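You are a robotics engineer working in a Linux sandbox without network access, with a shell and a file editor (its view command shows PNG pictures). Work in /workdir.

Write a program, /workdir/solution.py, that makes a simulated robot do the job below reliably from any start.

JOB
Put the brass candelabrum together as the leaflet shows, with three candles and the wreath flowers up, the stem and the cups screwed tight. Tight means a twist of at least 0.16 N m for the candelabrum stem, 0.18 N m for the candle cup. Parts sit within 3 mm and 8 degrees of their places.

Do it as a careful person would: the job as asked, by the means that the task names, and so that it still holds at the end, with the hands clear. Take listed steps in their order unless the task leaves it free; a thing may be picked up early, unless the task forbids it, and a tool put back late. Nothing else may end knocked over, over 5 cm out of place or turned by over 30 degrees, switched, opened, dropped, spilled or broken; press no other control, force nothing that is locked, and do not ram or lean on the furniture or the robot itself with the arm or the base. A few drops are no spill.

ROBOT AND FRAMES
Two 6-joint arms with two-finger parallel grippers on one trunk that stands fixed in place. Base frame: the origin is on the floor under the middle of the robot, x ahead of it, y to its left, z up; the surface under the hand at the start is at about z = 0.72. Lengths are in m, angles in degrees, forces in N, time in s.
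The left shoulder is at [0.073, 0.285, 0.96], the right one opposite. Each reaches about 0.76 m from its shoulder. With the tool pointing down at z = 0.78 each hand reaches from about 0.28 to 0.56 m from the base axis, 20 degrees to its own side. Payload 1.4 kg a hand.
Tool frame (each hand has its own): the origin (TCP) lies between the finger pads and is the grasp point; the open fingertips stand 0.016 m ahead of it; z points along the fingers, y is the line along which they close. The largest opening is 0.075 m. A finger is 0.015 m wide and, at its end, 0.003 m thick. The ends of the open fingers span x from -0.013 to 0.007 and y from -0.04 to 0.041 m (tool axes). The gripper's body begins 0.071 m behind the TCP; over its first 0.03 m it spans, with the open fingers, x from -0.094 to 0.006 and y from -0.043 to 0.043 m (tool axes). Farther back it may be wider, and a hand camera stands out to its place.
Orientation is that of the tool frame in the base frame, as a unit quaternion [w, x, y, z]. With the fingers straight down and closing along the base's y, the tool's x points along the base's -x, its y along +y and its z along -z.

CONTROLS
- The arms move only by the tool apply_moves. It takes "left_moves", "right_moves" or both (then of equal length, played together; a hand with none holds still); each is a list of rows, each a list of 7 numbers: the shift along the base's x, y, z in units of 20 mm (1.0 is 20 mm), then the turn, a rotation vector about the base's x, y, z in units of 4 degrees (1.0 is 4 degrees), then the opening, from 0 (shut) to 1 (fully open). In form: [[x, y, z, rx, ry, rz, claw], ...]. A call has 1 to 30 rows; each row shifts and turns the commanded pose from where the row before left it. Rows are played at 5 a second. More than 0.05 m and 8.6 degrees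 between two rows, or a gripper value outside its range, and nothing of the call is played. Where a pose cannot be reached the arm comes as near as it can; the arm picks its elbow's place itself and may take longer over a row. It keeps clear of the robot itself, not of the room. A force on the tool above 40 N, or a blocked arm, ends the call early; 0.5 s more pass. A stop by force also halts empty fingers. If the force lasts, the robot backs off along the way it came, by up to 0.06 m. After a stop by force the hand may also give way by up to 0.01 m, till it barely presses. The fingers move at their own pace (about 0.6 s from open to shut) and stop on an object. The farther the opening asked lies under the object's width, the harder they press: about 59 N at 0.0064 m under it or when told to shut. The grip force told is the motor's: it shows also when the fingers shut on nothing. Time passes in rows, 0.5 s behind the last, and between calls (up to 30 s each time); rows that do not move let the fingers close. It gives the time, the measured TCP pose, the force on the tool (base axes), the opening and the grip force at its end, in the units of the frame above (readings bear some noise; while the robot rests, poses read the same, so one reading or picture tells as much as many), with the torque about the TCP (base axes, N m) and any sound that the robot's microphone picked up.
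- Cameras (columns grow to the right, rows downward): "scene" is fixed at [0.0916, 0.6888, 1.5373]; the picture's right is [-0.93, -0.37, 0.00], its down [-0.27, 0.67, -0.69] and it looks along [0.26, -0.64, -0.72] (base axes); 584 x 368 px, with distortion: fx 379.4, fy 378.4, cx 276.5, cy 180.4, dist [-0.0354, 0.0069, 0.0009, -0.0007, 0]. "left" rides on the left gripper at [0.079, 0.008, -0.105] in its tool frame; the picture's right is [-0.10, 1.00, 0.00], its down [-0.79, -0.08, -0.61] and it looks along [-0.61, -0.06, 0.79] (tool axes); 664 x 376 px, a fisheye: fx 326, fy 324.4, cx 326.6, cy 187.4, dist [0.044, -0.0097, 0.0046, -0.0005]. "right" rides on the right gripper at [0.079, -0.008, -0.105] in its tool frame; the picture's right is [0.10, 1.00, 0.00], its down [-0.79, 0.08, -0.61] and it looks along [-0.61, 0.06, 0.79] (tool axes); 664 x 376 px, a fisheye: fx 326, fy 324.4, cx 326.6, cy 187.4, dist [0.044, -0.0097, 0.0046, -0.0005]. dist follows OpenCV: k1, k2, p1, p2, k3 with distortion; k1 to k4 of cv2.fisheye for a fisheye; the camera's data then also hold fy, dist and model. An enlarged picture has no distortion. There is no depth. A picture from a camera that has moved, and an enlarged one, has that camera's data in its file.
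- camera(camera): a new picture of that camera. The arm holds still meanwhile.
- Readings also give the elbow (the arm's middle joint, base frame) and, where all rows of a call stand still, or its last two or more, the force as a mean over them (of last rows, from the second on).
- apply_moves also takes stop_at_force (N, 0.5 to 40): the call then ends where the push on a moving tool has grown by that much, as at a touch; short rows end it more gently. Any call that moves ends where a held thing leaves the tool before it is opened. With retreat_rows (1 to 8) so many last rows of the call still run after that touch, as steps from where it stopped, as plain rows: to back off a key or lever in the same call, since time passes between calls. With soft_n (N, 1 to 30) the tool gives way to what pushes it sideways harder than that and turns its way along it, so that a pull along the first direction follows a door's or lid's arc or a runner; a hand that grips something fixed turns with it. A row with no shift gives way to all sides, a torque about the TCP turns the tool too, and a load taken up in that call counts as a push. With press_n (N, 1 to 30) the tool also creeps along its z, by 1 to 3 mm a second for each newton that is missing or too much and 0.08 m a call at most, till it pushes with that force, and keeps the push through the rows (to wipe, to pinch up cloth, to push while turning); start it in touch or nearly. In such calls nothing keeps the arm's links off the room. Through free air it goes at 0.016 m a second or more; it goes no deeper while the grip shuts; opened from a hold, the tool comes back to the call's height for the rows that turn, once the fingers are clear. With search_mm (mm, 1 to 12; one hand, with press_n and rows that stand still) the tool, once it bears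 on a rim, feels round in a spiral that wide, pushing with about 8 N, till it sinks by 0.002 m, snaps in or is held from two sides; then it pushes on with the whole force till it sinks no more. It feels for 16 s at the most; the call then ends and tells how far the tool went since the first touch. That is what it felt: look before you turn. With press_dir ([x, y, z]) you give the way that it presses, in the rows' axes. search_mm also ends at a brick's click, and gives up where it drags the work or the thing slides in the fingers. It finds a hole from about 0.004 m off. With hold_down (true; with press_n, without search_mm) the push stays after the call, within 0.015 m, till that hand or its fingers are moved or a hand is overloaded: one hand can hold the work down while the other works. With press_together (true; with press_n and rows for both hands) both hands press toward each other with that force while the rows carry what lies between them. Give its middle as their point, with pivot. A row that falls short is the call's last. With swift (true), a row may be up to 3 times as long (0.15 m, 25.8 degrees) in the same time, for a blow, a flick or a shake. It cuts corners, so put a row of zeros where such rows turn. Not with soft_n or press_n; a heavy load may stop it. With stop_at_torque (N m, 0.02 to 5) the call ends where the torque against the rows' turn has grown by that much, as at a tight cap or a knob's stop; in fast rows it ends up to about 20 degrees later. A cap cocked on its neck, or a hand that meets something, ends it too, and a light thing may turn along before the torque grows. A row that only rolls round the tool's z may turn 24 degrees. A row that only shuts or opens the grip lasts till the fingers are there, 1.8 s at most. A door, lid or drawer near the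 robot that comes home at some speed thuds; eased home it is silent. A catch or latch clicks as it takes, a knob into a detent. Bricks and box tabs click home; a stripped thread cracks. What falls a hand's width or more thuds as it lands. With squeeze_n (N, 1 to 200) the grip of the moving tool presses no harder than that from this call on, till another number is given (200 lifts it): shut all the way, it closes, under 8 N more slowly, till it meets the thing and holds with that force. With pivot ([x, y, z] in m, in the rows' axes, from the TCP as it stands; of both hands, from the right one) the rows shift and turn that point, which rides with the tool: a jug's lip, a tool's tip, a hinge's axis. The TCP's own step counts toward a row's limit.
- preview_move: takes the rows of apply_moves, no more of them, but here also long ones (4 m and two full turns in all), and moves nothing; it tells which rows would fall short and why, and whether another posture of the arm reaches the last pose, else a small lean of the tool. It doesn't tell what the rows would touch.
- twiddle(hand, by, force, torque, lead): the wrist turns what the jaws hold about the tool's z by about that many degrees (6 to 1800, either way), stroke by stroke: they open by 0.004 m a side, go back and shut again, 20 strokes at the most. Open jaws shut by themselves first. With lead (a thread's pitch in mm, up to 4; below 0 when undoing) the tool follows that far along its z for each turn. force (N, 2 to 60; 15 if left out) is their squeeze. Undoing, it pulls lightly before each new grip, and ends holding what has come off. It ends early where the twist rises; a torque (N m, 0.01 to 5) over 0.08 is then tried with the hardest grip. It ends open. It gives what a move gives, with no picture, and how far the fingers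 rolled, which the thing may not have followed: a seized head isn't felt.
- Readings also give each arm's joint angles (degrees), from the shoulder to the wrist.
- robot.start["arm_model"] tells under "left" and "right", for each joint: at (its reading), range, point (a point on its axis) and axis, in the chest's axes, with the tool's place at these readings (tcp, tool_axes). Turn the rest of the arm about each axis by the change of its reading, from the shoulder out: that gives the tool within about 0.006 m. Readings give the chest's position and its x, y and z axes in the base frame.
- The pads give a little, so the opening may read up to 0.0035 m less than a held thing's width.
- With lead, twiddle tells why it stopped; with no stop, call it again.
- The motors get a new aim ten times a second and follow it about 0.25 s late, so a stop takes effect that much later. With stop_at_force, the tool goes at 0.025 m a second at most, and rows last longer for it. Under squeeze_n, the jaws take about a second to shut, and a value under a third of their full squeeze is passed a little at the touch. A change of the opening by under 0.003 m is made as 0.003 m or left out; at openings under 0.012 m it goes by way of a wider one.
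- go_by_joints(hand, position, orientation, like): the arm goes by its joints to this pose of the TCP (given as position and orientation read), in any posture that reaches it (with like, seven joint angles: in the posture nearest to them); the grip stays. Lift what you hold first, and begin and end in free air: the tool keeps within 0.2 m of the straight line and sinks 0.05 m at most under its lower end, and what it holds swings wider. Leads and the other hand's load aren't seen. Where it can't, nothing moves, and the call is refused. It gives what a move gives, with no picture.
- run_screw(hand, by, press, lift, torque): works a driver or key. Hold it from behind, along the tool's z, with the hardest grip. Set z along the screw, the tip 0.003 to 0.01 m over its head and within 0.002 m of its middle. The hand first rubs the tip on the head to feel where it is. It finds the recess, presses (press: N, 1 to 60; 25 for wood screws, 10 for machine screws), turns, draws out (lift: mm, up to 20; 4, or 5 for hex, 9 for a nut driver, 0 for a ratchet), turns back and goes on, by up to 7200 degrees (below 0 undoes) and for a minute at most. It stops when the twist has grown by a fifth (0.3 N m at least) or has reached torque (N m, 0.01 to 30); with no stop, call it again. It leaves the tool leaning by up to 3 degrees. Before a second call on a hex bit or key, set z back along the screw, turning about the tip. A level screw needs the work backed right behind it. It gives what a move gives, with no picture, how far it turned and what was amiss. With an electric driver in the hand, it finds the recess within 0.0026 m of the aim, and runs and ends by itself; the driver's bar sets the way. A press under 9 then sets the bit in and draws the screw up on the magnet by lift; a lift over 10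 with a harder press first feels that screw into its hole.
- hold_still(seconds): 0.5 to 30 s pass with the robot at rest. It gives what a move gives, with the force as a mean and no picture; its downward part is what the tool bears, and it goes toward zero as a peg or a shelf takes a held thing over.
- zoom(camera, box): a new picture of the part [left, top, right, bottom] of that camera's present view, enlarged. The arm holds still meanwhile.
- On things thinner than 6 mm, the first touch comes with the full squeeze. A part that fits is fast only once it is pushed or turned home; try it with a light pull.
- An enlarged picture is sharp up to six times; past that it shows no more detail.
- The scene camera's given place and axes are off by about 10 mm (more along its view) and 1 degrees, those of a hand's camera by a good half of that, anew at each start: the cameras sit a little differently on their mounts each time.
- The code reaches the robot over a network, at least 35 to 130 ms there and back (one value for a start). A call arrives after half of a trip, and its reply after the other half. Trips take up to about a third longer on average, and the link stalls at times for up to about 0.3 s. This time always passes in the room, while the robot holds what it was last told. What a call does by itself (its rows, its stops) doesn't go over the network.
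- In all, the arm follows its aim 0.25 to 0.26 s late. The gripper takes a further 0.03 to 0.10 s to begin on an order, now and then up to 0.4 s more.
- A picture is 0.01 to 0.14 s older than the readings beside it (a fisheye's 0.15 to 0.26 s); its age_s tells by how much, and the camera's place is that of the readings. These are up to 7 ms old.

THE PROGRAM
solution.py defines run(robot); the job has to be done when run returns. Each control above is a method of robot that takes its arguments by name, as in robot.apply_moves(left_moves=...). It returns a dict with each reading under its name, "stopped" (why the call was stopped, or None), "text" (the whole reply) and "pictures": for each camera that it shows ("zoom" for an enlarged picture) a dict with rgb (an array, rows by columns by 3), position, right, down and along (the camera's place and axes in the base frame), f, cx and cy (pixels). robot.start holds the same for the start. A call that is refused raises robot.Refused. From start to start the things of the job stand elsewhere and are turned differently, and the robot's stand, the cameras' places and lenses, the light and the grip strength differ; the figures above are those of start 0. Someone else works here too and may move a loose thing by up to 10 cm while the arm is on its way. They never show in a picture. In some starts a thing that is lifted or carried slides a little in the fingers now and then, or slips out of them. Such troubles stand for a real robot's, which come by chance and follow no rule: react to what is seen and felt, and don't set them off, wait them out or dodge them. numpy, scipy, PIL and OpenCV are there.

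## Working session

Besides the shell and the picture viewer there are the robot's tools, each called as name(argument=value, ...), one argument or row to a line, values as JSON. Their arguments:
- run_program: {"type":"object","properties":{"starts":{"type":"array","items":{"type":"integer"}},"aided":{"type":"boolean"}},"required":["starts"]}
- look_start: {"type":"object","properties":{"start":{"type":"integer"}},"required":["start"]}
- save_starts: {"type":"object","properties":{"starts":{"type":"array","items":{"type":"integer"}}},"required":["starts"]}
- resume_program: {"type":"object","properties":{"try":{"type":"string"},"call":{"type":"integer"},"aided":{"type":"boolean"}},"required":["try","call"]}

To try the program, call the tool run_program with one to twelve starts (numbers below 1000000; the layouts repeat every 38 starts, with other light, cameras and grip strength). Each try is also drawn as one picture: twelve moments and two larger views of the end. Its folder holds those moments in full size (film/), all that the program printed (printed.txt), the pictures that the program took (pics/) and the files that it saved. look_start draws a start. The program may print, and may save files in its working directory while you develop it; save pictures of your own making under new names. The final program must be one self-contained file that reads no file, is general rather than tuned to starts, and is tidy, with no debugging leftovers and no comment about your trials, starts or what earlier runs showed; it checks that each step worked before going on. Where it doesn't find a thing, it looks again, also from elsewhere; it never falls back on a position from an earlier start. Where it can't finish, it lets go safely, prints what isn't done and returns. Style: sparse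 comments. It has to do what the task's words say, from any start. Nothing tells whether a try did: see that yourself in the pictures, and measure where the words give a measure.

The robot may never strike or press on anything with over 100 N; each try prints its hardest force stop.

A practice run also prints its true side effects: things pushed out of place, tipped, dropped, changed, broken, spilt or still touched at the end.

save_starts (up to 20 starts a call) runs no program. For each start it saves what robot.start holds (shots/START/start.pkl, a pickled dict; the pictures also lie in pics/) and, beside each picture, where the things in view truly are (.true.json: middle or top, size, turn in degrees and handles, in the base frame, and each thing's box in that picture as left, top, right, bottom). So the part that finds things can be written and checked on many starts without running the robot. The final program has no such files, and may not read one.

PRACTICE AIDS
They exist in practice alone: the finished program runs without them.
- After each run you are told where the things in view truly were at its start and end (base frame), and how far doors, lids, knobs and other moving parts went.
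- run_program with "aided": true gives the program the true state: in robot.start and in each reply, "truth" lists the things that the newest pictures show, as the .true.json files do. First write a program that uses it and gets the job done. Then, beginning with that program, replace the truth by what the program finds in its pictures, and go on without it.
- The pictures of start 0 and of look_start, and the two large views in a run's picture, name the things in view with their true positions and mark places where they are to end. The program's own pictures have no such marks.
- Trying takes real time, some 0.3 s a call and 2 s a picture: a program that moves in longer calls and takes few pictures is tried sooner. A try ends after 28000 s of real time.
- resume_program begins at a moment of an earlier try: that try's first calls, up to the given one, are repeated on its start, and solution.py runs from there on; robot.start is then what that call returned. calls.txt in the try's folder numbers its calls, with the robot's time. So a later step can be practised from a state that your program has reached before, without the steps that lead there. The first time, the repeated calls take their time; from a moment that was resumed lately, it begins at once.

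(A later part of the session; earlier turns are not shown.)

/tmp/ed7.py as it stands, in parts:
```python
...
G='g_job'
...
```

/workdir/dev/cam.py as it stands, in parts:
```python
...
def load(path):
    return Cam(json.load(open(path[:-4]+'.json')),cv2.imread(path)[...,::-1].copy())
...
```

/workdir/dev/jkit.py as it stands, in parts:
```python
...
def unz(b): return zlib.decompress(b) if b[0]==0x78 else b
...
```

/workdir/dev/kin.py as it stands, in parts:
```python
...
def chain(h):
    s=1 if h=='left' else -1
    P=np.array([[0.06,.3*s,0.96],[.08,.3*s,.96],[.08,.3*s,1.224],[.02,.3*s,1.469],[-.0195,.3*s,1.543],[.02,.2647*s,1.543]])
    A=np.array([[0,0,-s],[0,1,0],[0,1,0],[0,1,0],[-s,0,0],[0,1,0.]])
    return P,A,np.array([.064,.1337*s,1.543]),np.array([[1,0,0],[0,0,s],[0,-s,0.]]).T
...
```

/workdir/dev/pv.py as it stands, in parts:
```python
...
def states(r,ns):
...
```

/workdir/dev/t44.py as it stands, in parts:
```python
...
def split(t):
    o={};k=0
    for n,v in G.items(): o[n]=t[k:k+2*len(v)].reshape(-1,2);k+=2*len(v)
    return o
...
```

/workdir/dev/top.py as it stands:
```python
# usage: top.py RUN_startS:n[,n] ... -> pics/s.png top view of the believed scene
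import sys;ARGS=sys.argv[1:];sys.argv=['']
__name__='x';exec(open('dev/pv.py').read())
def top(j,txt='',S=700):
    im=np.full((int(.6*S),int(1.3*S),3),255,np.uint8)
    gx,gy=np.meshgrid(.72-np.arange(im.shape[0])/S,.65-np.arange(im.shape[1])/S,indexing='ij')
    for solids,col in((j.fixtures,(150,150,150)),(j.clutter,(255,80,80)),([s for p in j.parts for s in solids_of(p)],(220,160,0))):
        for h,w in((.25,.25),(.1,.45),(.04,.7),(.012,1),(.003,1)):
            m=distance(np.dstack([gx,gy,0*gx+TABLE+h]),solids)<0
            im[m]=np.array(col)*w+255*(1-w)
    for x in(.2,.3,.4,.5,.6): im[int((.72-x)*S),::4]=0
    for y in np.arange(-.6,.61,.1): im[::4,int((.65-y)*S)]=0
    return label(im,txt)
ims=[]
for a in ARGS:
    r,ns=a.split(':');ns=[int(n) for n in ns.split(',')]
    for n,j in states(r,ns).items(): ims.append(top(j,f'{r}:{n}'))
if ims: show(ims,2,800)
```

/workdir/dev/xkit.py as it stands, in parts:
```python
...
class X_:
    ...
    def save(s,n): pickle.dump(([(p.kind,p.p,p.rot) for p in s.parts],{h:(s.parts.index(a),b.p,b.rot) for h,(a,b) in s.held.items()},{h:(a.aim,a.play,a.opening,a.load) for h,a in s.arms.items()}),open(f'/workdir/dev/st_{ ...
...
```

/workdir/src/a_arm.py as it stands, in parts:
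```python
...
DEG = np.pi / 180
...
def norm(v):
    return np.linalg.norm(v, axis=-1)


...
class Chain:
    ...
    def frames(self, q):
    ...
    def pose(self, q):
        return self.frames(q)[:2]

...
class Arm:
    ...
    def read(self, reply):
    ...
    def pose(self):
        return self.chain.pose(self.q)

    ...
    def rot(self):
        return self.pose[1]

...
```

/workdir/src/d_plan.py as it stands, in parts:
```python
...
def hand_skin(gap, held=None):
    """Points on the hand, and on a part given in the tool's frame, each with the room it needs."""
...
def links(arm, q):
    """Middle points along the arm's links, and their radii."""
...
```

```bash
cd /workdir && cat > /tmp/a.py <<'E'
import sys;sys.argv=['']
exec(open('dev/top.py').read())
for r,a,b,kind in(('071_start57',581,592,'cup'),('071_start35',337,349,'pan')):
  S=states(r,range(a,b))
  for n,j in S.items():
    arm=max(j.arms,key=lambda a:a.reply['time'])
    print(n,arm.hand,arm.reply['time'],np.round(arm.p*1e3),np.round(arm.motor/DEG),np.round(arm.aim/DEG),[l[:230] for l in arm.reply['text'].splitlines() if not l.startswith(('left_','right_','time','chest','truth'))])
E
python3 /tmp/a.py | cut -c1-420
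```

```text
581 right 1114.7 [ 200. -195.  930.] [ 26. -46. 148.  45.  82.  23.] [ 26. -46. 148.  46.  82.  23.] ["right joints allow a turn about the tool's z of: [100.0, 0.0]"]
582 right 1115.5 [ 200. -195.  930.] [ 26. -46. 148.  45.  82.  23.] [ 26. -45. 147.  46.  82.  23.] ["right hand out of reach, approached as far as the arm can: row 1 (row 1: the arm would meet the robot's body; short by 0.006 m and 3.0 degrees)", "right joints allow a turn about the tool's z of: [100.0, 0.0]"]
583 right 1116.2 [ 200. -195.  930.] [ 26. -46. 148.  45.  82.  23.] [ 40.  -2. 125.  44.  79. -45.] ["right hand out of reach, approached as far as the arm can: row 1 (row 1: the arm would meet the robot's body; short by 0.007 m and 3.0 degrees)", "right joints allow a turn about the tool's z of: [100.0, 0.0]"]
584 right 1117.0 [ 200. -195.  930.] [ 26. -46. 148.  45.  82.  23.] [ 26. -45. 147.  46.  82.  23.] ["right hand out of reach, approached as far as the arm can: row 1 (row 1: the arm would meet the robot's body; short by 0.003 m and 3.0 degrees)", "right joints allow a turn about the tool's z of: [100.0, 0.0]"]
585 right 1120.3 [ 200. -196.  929.] [ 25. -46. 148.  45.  82.  23.] [ 26. -45. 147.  46.  82.  23.] ["right joints allow a turn about the tool's z of: [100.0, 0.0]"]
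586 right 1121.3 [ 200. -196.  929.] [ 25. -46. 148.  45.  82.  23.] [ 26. -45. 147.  46.  82.  23.] ["right joints allow a turn about the tool's z of: [100.0, 0.0]"]
587 left 1122.2 [254. 390. 998.] [-27. -14. 112.  72.  88.  -0.] [-27. -14. 112.  72.  88.  -0.] ["left joints allow a turn about the tool's z of: [130.0, -130.0]"]
588 right 1123.2 [ 200. -196.  929.] [ 25. -46. 148.  45.  82.  23.] [ 25. -46. 148.  45.  82.  23.] ["right joints allow a turn about the tool's z of: [100.0, 0.0]"]
589 right 1124.5 [ 200. -196.  929.] [ 26. -46. 148.  45.  82.  23.] [ 25. -46. 148.  45.  82.  23.] ["right joints allow a turn about the tool's z of: [100.0, 0.0]"]
590 right 1126.8 [ 251. -391.  998.] [-25. -15. 112.  68.  88.  -0.] [-25. -14. 112.  69.  89.  -0.] ["right joints allow a turn about the tool's z of: [130.0, -130.0]"]
591 left 1128.0 [ 254.  391. 1000.] [-27. -14. 112.  72.  88.  -0.] [-27. -14. 112.  72.  88.  -0.] ["left joints allow a turn about the tool's z of: [130.0, -130.0]"]
337 left 685.5 [316.  53. 874.] [46. 30. 89. 55. 90.  3.] [46. 29. 89. 55. 90.  2.] ["left joints allow a turn about the tool's z of: [120.0, -120.0]"]
338 left 689.8 [ 254.  392. 1001.] [-23. -15. 111.  66.  91.  -1.] [-23. -15. 111.  66.  91.  -1.] ["left joints allow a turn about the tool's z of: [120.0, -130.0]"]
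339 right 690.8 [ 240. -163.  929.] [ 17. -44. 155.  26.  71.  21.] [ 17. -44. 154.  26.  70.  21.] ["right joints allow a turn about the tool's z of: [100.0, 0.0]"]
340 right 691.6 [ 239. -167.  923.] [ 16. -43. 155.  27.  71.  20.] [ 16. -42. 155.  26.  71.  20.] ["right hand out of reach, approached as far as the arm can: row 1 (row 1: the arm would meet the robot's body; short by 0.004 m and 2.0 degrees)", "right joints allow a turn about the tool's z of: [100.0, 0.0]"]
341 right 691.6 [ 239. -167.  923.] [ 16. -43. 155.  27.  71.  20.] [ 16. -42. 155.  26.  71.  20.] ["right hand out of reach, approached as far as the arm can: row 1 (row 1: the arm would meet the robot's body; short by 0.004 m and 2.0 degrees)", "right joints allow a turn about the tool's z of: [100.0, 0.0]"]
342 right 692.5 [ 239. -167.  923.] [ 16. -43. 155.  27.  71.  20.] [ 16. -42. 155.  26.  71.  20.] ["right hand out of reach, approached as far as the arm can: row 1 (row 1: the arm would meet the robot's body; short by 0.01 m and 3.0 degrees)", "right joints allow a turn about the tool's z of: [100.0, 0.0]"]
343 right 693.3 [ 239. -167.  923.] [ 16. -43. 155.  27.  71.  20.] [ 16. -42. 155.  27.  71.  20.] ["right hand out of reach, approached as far as the arm can: row 1 (row 1: the arm would meet the robot's body; short by 0.005 m and 2.0 degrees)", "right joints allow a turn about the tool's z of: [100.0, 0.0]"]
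344 left 694.2 [ 254.  392. 1001.] [-23. -15. 111.  66.  91.  -1.] [-23. -15. 111.  66.  91.  -1.] ["left joints allow a turn about the tool's z of: [120.0, -130.0]"]
345 right 695.2 [ 239. -167.  923.] [ 16. -43. 155.  27.  71.  20.] [ 16. -43. 155.  27.  71.  20.] ["right joints allow a turn about the tool's z of: [100.0, 0.0]"]
346 right 696.0 [ 237. -167.  922.] [ 16. -43. 155.  27.  71.  20.] [ 16. -43. 154.  28.  71.  20.] ["right hand out of reach, approached as far as the arm can: row 1 (row 1: the arm would meet the robot's body; short by 0.015 m and 3.0 degrees)", "right joints allow a turn about the tool's z of: [100.0, 0.0]"]
347 left 697.1 [ 254.  392. 1001.] [-23. -15. 111.  66.  91.  -1.] [-23. -15. 111.  66.  91.  -1.] ["left joints allow a turn about the tool's z of: [120.0, -130.0]"]
348 left 701.1 [462. 105. 968.] [13. 19. 99. 35. 60. 98.] [13. 19. 98. 35. 60. 98.] ["left joints allow a turn about the tool's z of: [220.0, -10.0]"]
```

```bash
cd /workdir && cat > dev/t70.py <<'E'
# rows that fell short; also collects all postures
import sys,re;A=sys.argv[1:];sys.argv=['']
exec(open('dev/top.py').read())
Q=[]
for r in sorted(d[5:] for a in A for d in glob.glob(f'runs/{a}*')):
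    ns=[]
    with open(f'runs/{r}/states.pkl','rb') as f:
        while True:
            try: m,b=pickle.load(f)
            except EOFError: break
            b=unz(b)
            if b'out of reach' in b: ns.append(m)
            Q+=[(k[1]==b'left',*eval(k[2])) for k in re.finditer(rb'(left|right)_joint angles: (\[.*?\])',b)]
    seen=set()
    for n,j in states(r,ns[:40]).items():
        for arm in j.arms:
            t=arm.reply['text']
            if 'out of reach' in t and arm.reply['time'] not in seen:
                seen.add(arm.reply['time']);print(r,n,arm.hand,np.round(arm.p*1e3),np.round(arm.motor/DEG),re.search(r'can: (.*)',t)[1][:110])
np.save('/tmp/Q.npy',np.unique(np.array(Q),axis=0))
E
timeout 570 python3 dev/t70.py 060 061 063 064 067 068 069 071
```

```text
060_start1 829 left [175. 122. 961.] [ 81. -44. 147.  39. 130.  32.] row 3 (row 3: the arm would meet the robot's body; short by 0.014 m and 3.0 degrees)
060_start1 838 left [177. 126. 959.] [ 80. -44. 147.  40. 130.  32.] row 1 (row 1: the arm would meet the robot's body; short by 0.008 m and 2.0 degrees)
060_start5 776 left [165. 165. 960.] [ 96. -22. 136.  68. 144.  59.] row 5 (row 5: the arm would meet the robot's body; short by 0.008 m and 2.0 degrees)
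061_start14 725 left [ 229.  283. 1005.] [ 26. -54. 136.  56. 114.   5.] row 10 (row 10: the arm would meet the robot's body; short by 0.007 m and 3.0 degrees)
061_start9 196 right [ 179. -112.  959.] [ 91. -34. 147.  33. 139.   9.] row 4 (row 4: the arm would meet the robot's body; short by 0.004 m and 1.0 degrees)
061_start9 198 right [ 179. -113.  960.] [ 91. -34. 147.  33. 139.   9.] row 1 (row 1: the arm would meet the robot's body; short by 0.011 m and 3.0 degrees)
063_start10 426 left [246. 254. 960.] [ 35. -31. 136.  57. 119.  15.] row 10 (row 10: the arm would meet the robot's body; short by 0.003 m and 1.0 degrees)
063_start10 428 left [246. 252. 960.] [ 36. -31. 136.  56. 120.  16.] row 1 (row 1: the arm would meet the robot's body; short by 0.008 m and 2.0 degrees)
063_start10 430 left [246. 252. 960.] [ 36. -31. 136.  56. 120.  16.] row 1 (row 1: the arm would meet the robot's body; short by 0.006 m and 3.0 degrees)
063_start10 845 left [214. 123. 977.] [ 75. -43. 148.  31. 133.  18.] row 4 (row 4: the arm would meet the robot's body; short by 0.01 m and 2.0 degrees)
063_start10 854 left [215. 125. 977.] [ 74. -43. 148.  31. 133.  17.] row 1 (row 1: the arm would meet the robot's body; short by 0.01 m and 2.0 degrees)
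063_start10 932 left [232. 317. 964.] [-31. -31. 134.  63.  64.  -1.] row 6 (row 6: the arm would meet the robot's body; short by 0.01 m and 3.0 degrees)
063_start2 222 right [ 199. -275.  986.] [ 38. -55. 137.  63. 111.  -4.] row 13 (row 13: the arm would meet the robot's body; short by 0.007 m and 4.0 degrees)
063_start2 241 right [ 145. -244.  949.] [ 44. -52. 140.  74. 107.  52.] row 5 (row 5: the arm would meet the robot's body; short by 0.017 m and 3.0 degrees)
063_start3 955 left [205. 295. 995.] [ 21. -53. 135.  63. 109.  14.] row 8 (row 8: the arm would meet the robot's body; short by 0.004 m and 2.0 degrees)
063_start3 957 left [205. 294. 994.] [ 22. -53. 135.  63. 110.  15.] row 1 (row 1: the arm would meet the robot's body; short by 0.012 m and 2.0 degrees)
063_start3 959 left [205. 294. 994.] [ 22. -53. 135.  63. 110.  15.] row 1 (row 1: the arm would meet the robot's body; short by 0.012 m and 3.0 degrees)
063_start4 308 right [ 210. -301. 1011.] [ 31. -56. 134.  62. 124.  20.] row 10 (row 10: the arm would meet the robot's body; short by 0.005 m and 4.0 degrees)
063_start8 1183 left [ 176.  265. 1006.] [ 54. -61. 134.  71. 123.  34.] row 11 (row 11: the arm would meet the robot's body; short by 0.005 m and 3.0 degrees)
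064_start55 482 right [ 214. -302. 1018.] [ 26. -57. 134.  62. 116.   7.] row 10 (row 10: the arm would meet the robot's body; short by 0.004 m and 3.0 degrees)
064_start55 559 right [ 177. -237.  958.] [ 47. -41. 136.  69. 112.  30.] row 7 (row 7: the arm would meet the robot's body; short by 0.011 m and 2.0 degrees)
064_start56 304 right [ 174. -287.  992.] [ 35. -55. 133.  71. 118.  23.] row 9 (row 9: the arm would meet the robot's body; short by 0.006 m and 4.0 degrees)
064_start56 306 right [ 174. -286.  992.] [ 35. -55. 133.  71. 118.  23.] row 1 (row 1: the arm would meet the robot's body; short by 0.008 m and 3.0 degrees)
064_start57 286 right [ 191. -301.  984.] [ 23. -49. 134.  68. 109.  14.] row 10 (row 10: the arm would meet the robot's body; short by 0.008 m and 3.0 degrees)
064_start57 457 left [ 227.  227. 1007.] [ 28. -59. 140.  51.  93.  -9.] row 18 (row 18: the arm would meet the robot's body; short by 0.01 m and 2.0 degrees)
064_start57 497 right [ 224. -227.  961.] [ 40. -41. 139.  52. 111.  21.] row 9 (row 9: the arm would meet the robot's body; short by 0.007 m and 2.0 degrees)
067_start22 536 left [255. 278. 938.] [ -1. -37. 142.  42.  83.   9.] row 6 (row 6: the arm would meet the robot's body; short by 0.011 m and 2.0 degrees)
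067_start22 540 left [232. 275. 871.] [-21.  -3. 140.  45.  57.  -7.] row 7 (row 7: the arm would meet the robot's body; short by 0.004 m and 3.0 degrees)
067_start22 699 left [261. 220. 969.] [-19. -34. 149.  31.  34.   7.] row 6 (row 6: the arm would meet the robot's body; short by 0.001 m and 3.0 degrees)
067_start23 194 right [ 250. -248.  962.] [ 17. -44. 141.  43.  91.   2.] row 9 (row 9: the arm would meet the robot's body; short by 0.008 m and 2.0 degrees)
067_start23 227 left [ 217.  273. 1003.] [ 25. -55. 136.  59. 110.  17.] row 9 (row 9: the arm would meet the robot's body; short by 0.007 m and 3.0 degrees)
067_start24 658 left [226. 304. 943.] [-30. -21. 134.  61.  56. -14.] row 7 (row 7: the arm would meet the robot's body; short by 0.005 m and 2.0 degrees)
067_start24 710 left [196. 214. 995.] [ 64. -59. 141.  57. 128.  43.] row 12 (row 12: the arm would meet the robot's body; short by 0.007 m and 3.0 degrees)
067_start26 268 right [ 174. -294. 1018.] [ 56. -62. 132.  78. 131.  30.] row 12 (row 12: the arm would meet the robot's body; short by 0.001 m and 3.0 degrees)
067_start27 615 left [236. 317. 932.] [-32. -20. 136.  56.  58.  -5.] row 7 (row 7: the arm would meet the robot's body; short by 0.01 m and 4.0 degrees)
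068_start29 773 left [ 206.  194. 1017.] [ 56. -59. 139.  50. 117.  18.] row 14 (row 14: the arm would meet the robot's body; short by 0.016 m and 3.0 degrees)
068_start30 241 right [ 193. -250.  979.] [ 49. -43. 134.  73. 126.  37.] row 9 (row 9: the arm would meet the robot's body; short by 0.004 m and 2.0 degrees)
068_start30 585 left [192. 290. 980.] [ 35. -44. 133.  72. 119.  25.] row 8 (row 8: the arm would meet the robot's body; short by 0.007 m and 4.0 degrees)
068_start30 640 left [225. 266. 962.] [ 43. -30. 134.  63. 125.  19.] row 11 (row 11: the arm would meet the robot's body; short by 0.008 m and 4.0 degrees)
068_start30 655 left [225. 265. 962.] [ 43. -30. 134.  63. 125.  19.] row 1 (row 1: the arm would meet the robot's body; short by 0.012 m and 3.0 degrees)
068_start31 427 right [ 201. -176.  952.] [ 50. -58. 151.  45. 109.  37.] row 6 (row 6: the arm would meet the robot's body; short by 0.005 m and 0.0 degrees)
068_start31 844 left [211. 297. 970.] [-24. -35. 133.  68.  61. -22.] row 8 (row 8: the arm would meet the robot's body; short by 0.01 m and 4.0 degrees)
068_start32 274 right [ 252. -243.  941.] [ 22. -50. 150.  37. 102.  27.] row 14 (row 14: the arm would meet the robot's body; short by 0.001 m and 5.0 degrees)
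068_start32 275 right [ 252. -243.  941.] [ 22. -50. 150.  37. 102.  27.] row 1 (row 1: the arm would meet the robot's body; short by 0.007 m and 3.0 degrees)
068_start33 264 right [ 233. -136.  943.] [ 47. -45. 152.  26. 100.   6.] row 4 (row 4: the arm would meet the robot's body; short by 0.003 m and 0.0 degrees)
069_start34 282 left [170. 262. 953.] [ 48. -59. 144.  70. 121.  50.] row 8 (row 8: the arm would meet the robot's body; short by 0.003 m and 1.0 degrees)
069_start34 284 left [159. 263. 955.] [ 41. -53. 140.  71. 111.  35.] row 5 (row 5: the arm would meet the robot's body; short by 0.002 m and 5.0 degrees)
069_start34 572 left [250. 237. 952.] [-24. -15. 139.  53.  35.  -2.] row 21 (row 21: the arm would meet the robot's body; short by 0.003 m and 4.0 degrees)
069_start34 630 left [220. 198. 989.] [ 61. -63. 150.  42. 132.  37.] row 5 (row 5: the arm would meet the robot's body; short by 0.006 m and 1.0 degrees)
069_start36 636 left [256. 232. 976.] [ 35. -45. 142.  42. 112.  14.] row 10 (row 10: the arm would meet the robot's body; short by 0.017 m and 5.0 degrees)
069_start36 650 left [256. 232. 976.] [ 35. -45. 142.  42. 112.  14.] row 1 (row 1: the arm would meet the robot's body; short by 0.01 m and 3.0 degrees)
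069_start36 653 left [256. 232. 976.] [ 35. -45. 142.  42. 112.  14.] row 1 (row 1: the arm would meet the robot's body; short by 0.009 m and 3.0 degrees)
069_start36 656 left [256. 232. 976.] [ 35. -45. 142.  42. 112.  14.] row 1 (row 1: the arm would meet the robot's body; short by 0.008 m and 2.0 degrees)
069_start40 302 right [ 230. -243.  950.] [-25. -21. 139.  63.  31. -47.] row 7 (row 7: the arm would meet the robot's body; short by 0.011 m and 3.0 degrees)
069_start40 698 left [199. 287. 979.] [ 26. -46. 134.  65. 115.  18.] row 7 (row 7: the arm would meet the robot's body; short by 0.006 m and 2.0 degrees)
069_start42 248 right [ 227. -204.  955.] [ 39. -57. 149.  39. 109.  29.] row 9 (row 9: the arm would meet the robot's body; short by 0.002 m and 4.0 degrees)
069_start42 675 left [263. 256. 923.] [-20. -20. 142.  41.  49.  -0.] row 9 (row 9: the arm would meet the robot's body; short by 0.011 m and 3.0 degrees)
071_start32 201 right [ 202. -282.  970.] [ 11. -44. 135.  63.  94.   6.] row 8 (row 8: the arm would meet the robot's body; short by 0.009 m and 3.0 degrees)
071_start35 236 right [ 193. -280.  973.] [ 19. -47. 135.  69. 107.  22.] row 6 (row 6: the arm would meet the robot's body; short by 0.011 m and 3.0 degrees)
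071_start35 271 right [ 226. -200. 1017.] [  5. -54. 139.  49.  60.  -9.] row 5 (row 5: the arm would meet the robot's body; short by 0.007 m and 2.0 degrees)
071_start35 324 right [ 240. -163.  929.] [ 17. -44. 155.  26.  71.  21.] row 6 (row 6: the arm would meet the robot's body; short by 0.006 m and 0.0 degrees)
071_start35 340 right [ 239. -167.  923.] [ 16. -43. 155.  27.  71.  20.] row 1 (row 1: the arm would meet the robot's body; short by 0.004 m and 2.0 degrees)
071_start35 342 right [ 239. -167.  923.] [ 16. -43. 155.  27.  71.  20.] row 1 (row 1: the arm would meet the robot's body; short by 0.01 m and 3.0 degrees)
071_start35 343 right [ 239. -167.  923.] [ 16. -43. 155.  27.  71.  20.] row 1 (row 1: the arm would meet the robot's body; short by 0.005 m and 2.0 degrees)
071_start35 346 right [ 237. -167.  922.] [ 16. -43. 155.  27.  71.  20.] row 1 (row 1: the arm would meet the robot's body; short by 0.015 m and 3.0 degrees)
071_start55 331 right [ 212. -196.  929.] [ 29. -38. 143.  47.  80. -16.] row 13 (row 13: the arm would meet the robot's body; short by 0.007 m and 6.0 degrees)
071_start57 367 right [ 163. -294.  979.] [ 47. -54. 137.  80. 124.  46.] row 12 (row 12: the arm would meet the robot's body; short by 0.005 m and 4.0 degrees)
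071_start57 384 right [ 201. -217.  954.] [-16. -26. 141.  69.  30. -61.] row 12 (row 12: the arm would meet the robot's body; short by 0.009 m and 1.0 degrees)
071_start57 568 right [ 201. -195.  930.] [ 26. -46. 147.  45.  82.  24.] row 4 (row 4: the arm would meet the robot's body; short by 0.008 m and 4.0 degrees)
071_start57 582 right [ 200. -195.  930.] [ 26. -46. 148.  45.  82.  23.] row 1 (row 1: the arm would meet the robot's body; short by 0.006 m and 3.0 degrees)
071_start57 583 right [ 200. -195.  930.] [ 26. -46. 148.  45.  82.  23.] row 1 (row 1: the arm would meet the robot's body; short by 0.007 m and 3.0 degrees)
071_start57 584 right [ 200. -195.  930.] [ 26. -46. 148.  45.  82.  23.] row 1 (row 1: the arm would meet the robot's body; short by 0.003 m and 3.0 degrees)
```

```bash
cd /workdir && timeout 570 python3 dev/t70.py 060 061 063 064 067 068 069 071 > /tmp/ev.txt; cat > dev/t71.py <<'E'
import sys,re;sys.argv=['']
exec(open('dev/top.py').read())
j=states('071_start57',[600])[600]
Q=np.load('/tmp/Q.npy');E=[]
for l in open('/tmp/ev.txt'):
    if 'row 1 ' in l: continue
    E.append([' left' in l,*map(float,re.findall(r'\[(.*?)\]',l)[1].split())])
E=np.array(E);Q=np.delete(Q,3,1)
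def feats(A):
    out=[]
    for row in A:
        arm=j.arms[1-int(row[0])];q=row[1:]*DEG;p,rot=arm.chain.pose(q);J,_=links(arm,q)
        skin=hand_skin(.05);pts=p+skin[:,:3]@rot.T;sh=arm.chain.frames(q)[2]
        def seg(P,a,b): t=np.clip((P-a)@(b-a)/norm(b-a)**2,0,1);return norm(P-a-t[...,None]*(b-a))
        d1=seg(pts,sh[0]-Z*.07,sh[0]+Z*.0);d2=seg(pts,J[0],J[1]);d3=seg(pts,J[2],J[3]);d4=seg(J[4:],J[0],J[1]).min()
        out.append([d1.min(),d2.min(),d3.min(),d4,*skin[d1.argmin(),:3],*skin[d2.argmin(),:3]])
    return np.array(out)*1e3
F=feats(E);G=feats(Q[Q[:,3]>110])
for e,f in list(zip(E,F))[::2]: print(np.int32(e),np.int32(f))
print(np.percentile(F[:,:4],[0,10,50,90,100],axis=0).round());print(len(G),np.percentile(G[:,:4],[0,1,2,3,5,10,20,50],axis=0).round())
E
python3 dev/t71.py
```

```text
[  1  81 -44 147  39 130  32] [  63   49   24  176  123   24 -130  123   24 -130]
[  1  26 -54 136  56 114   5] [  51   27   34  197  123  -24 -130  123    0 -130]
[  1  35 -31 136  57 119  15] [  58   24   33  196  123    0 -130  123   24 -130]
[  1 -31 -31 134  63  64  -1] [  71   25   32  196   89   24 -100  123   24 -130]
[  0  44 -52 140  74 107  52] [ 60  46  38 162   8 -47 -52   8 -41 -39]
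[  0  31 -56 134  62 124  20] [  58   26   31  197  123    0 -130  123  -24 -130]
[  0  26 -57 134  62 116   7] [  62   26   33  197  123   24 -130  123    0 -130]
[  0  35 -55 133  71 118  23] [  65   28   34  190   89    0 -100  123  -24 -130]
[  1  28 -59 140  51  93  -9] [  35   17   40  189  123  -24 -130  123  -24 -130]
[  1  -1 -37 142  42  83   9] [  38   23   39  192  123   24 -130  123   24 -130]
[  1 -19 -34 149  31  34   7] [  44   31   30  177  123   24 -130  123   24 -130]
[  1  25 -55 136  59 110  17] [  55   25   38  194  123   24 -130  123   24 -130]
[  1  64 -59 141  57 128  43] [  62   46   25  177   89   24 -100   89   24 -100]
[  1 -32 -20 136  56  58  -5] [  58   28   30  197  123   24 -130  123    0 -130]
[  0  49 -43 134  73 126  37] [  61   37   26  184   89  -24 -100   89  -24 -100]
[  1  43 -30 134  63 125  19] [  67   24   30  196  123    0 -130  123   24 -130]
[  1 -24 -35 133  68  61 -22] [  71   28   33  193   89    0 -100  123  -24 -130]
[  0  47 -45 152  26 100   6] [  51   32   39  170  123  -24 -130  101  -24 -150]
[  1  41 -53 140  71 111  35] [  50   34   38  165   89   24 -100   89   24 -100]
[  1  61 -63 150  42 132  37] [  61   48   22  159  101   24 -150  101   24 -150]
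[  0 -25 -21 139  63  31 -47] [  42   28   15  178  123   24 -130  123   24 -130]
[  0  39 -57 149  39 109  29] [  57   48   40  167  101  -24 -150  101  -24 -150]
[  0  11 -44 135  63  94   6] [  66   23   40  192   89    0 -100  123  -24 -130]
[  0   5 -54 139  49  60  -9] [  39   26   31  195  123    0 -130  123    0 -130]
[  0  29 -38 143  47  80 -16] [  32   19   39  182  123   24 -130  123   24 -130]
[  0 -16 -26 141  69  30 -61] [  50   33    3  163  123   24 -130   89   24 -100]
[[ 33.  15.   3. 151.]
 [ 39.  23.  25. 164.]
 [ 56.  28.  34. 188.]
 [ 67.  47.  40. 197.]
 [ 73.  54.  41. 199.]]
8502 [[ 33.  13.   3. 138.]
 [ 66.  34.  10. 175.]
 [ 87.  43.  16. 193.]
 [ 93.  45.  21. 200.]
 [102.  66.  25. 212.]
 [143.  77.  30. 227.]
 [152.  80.  33. 245.]
 [175. 158.  41. 252.]]
```

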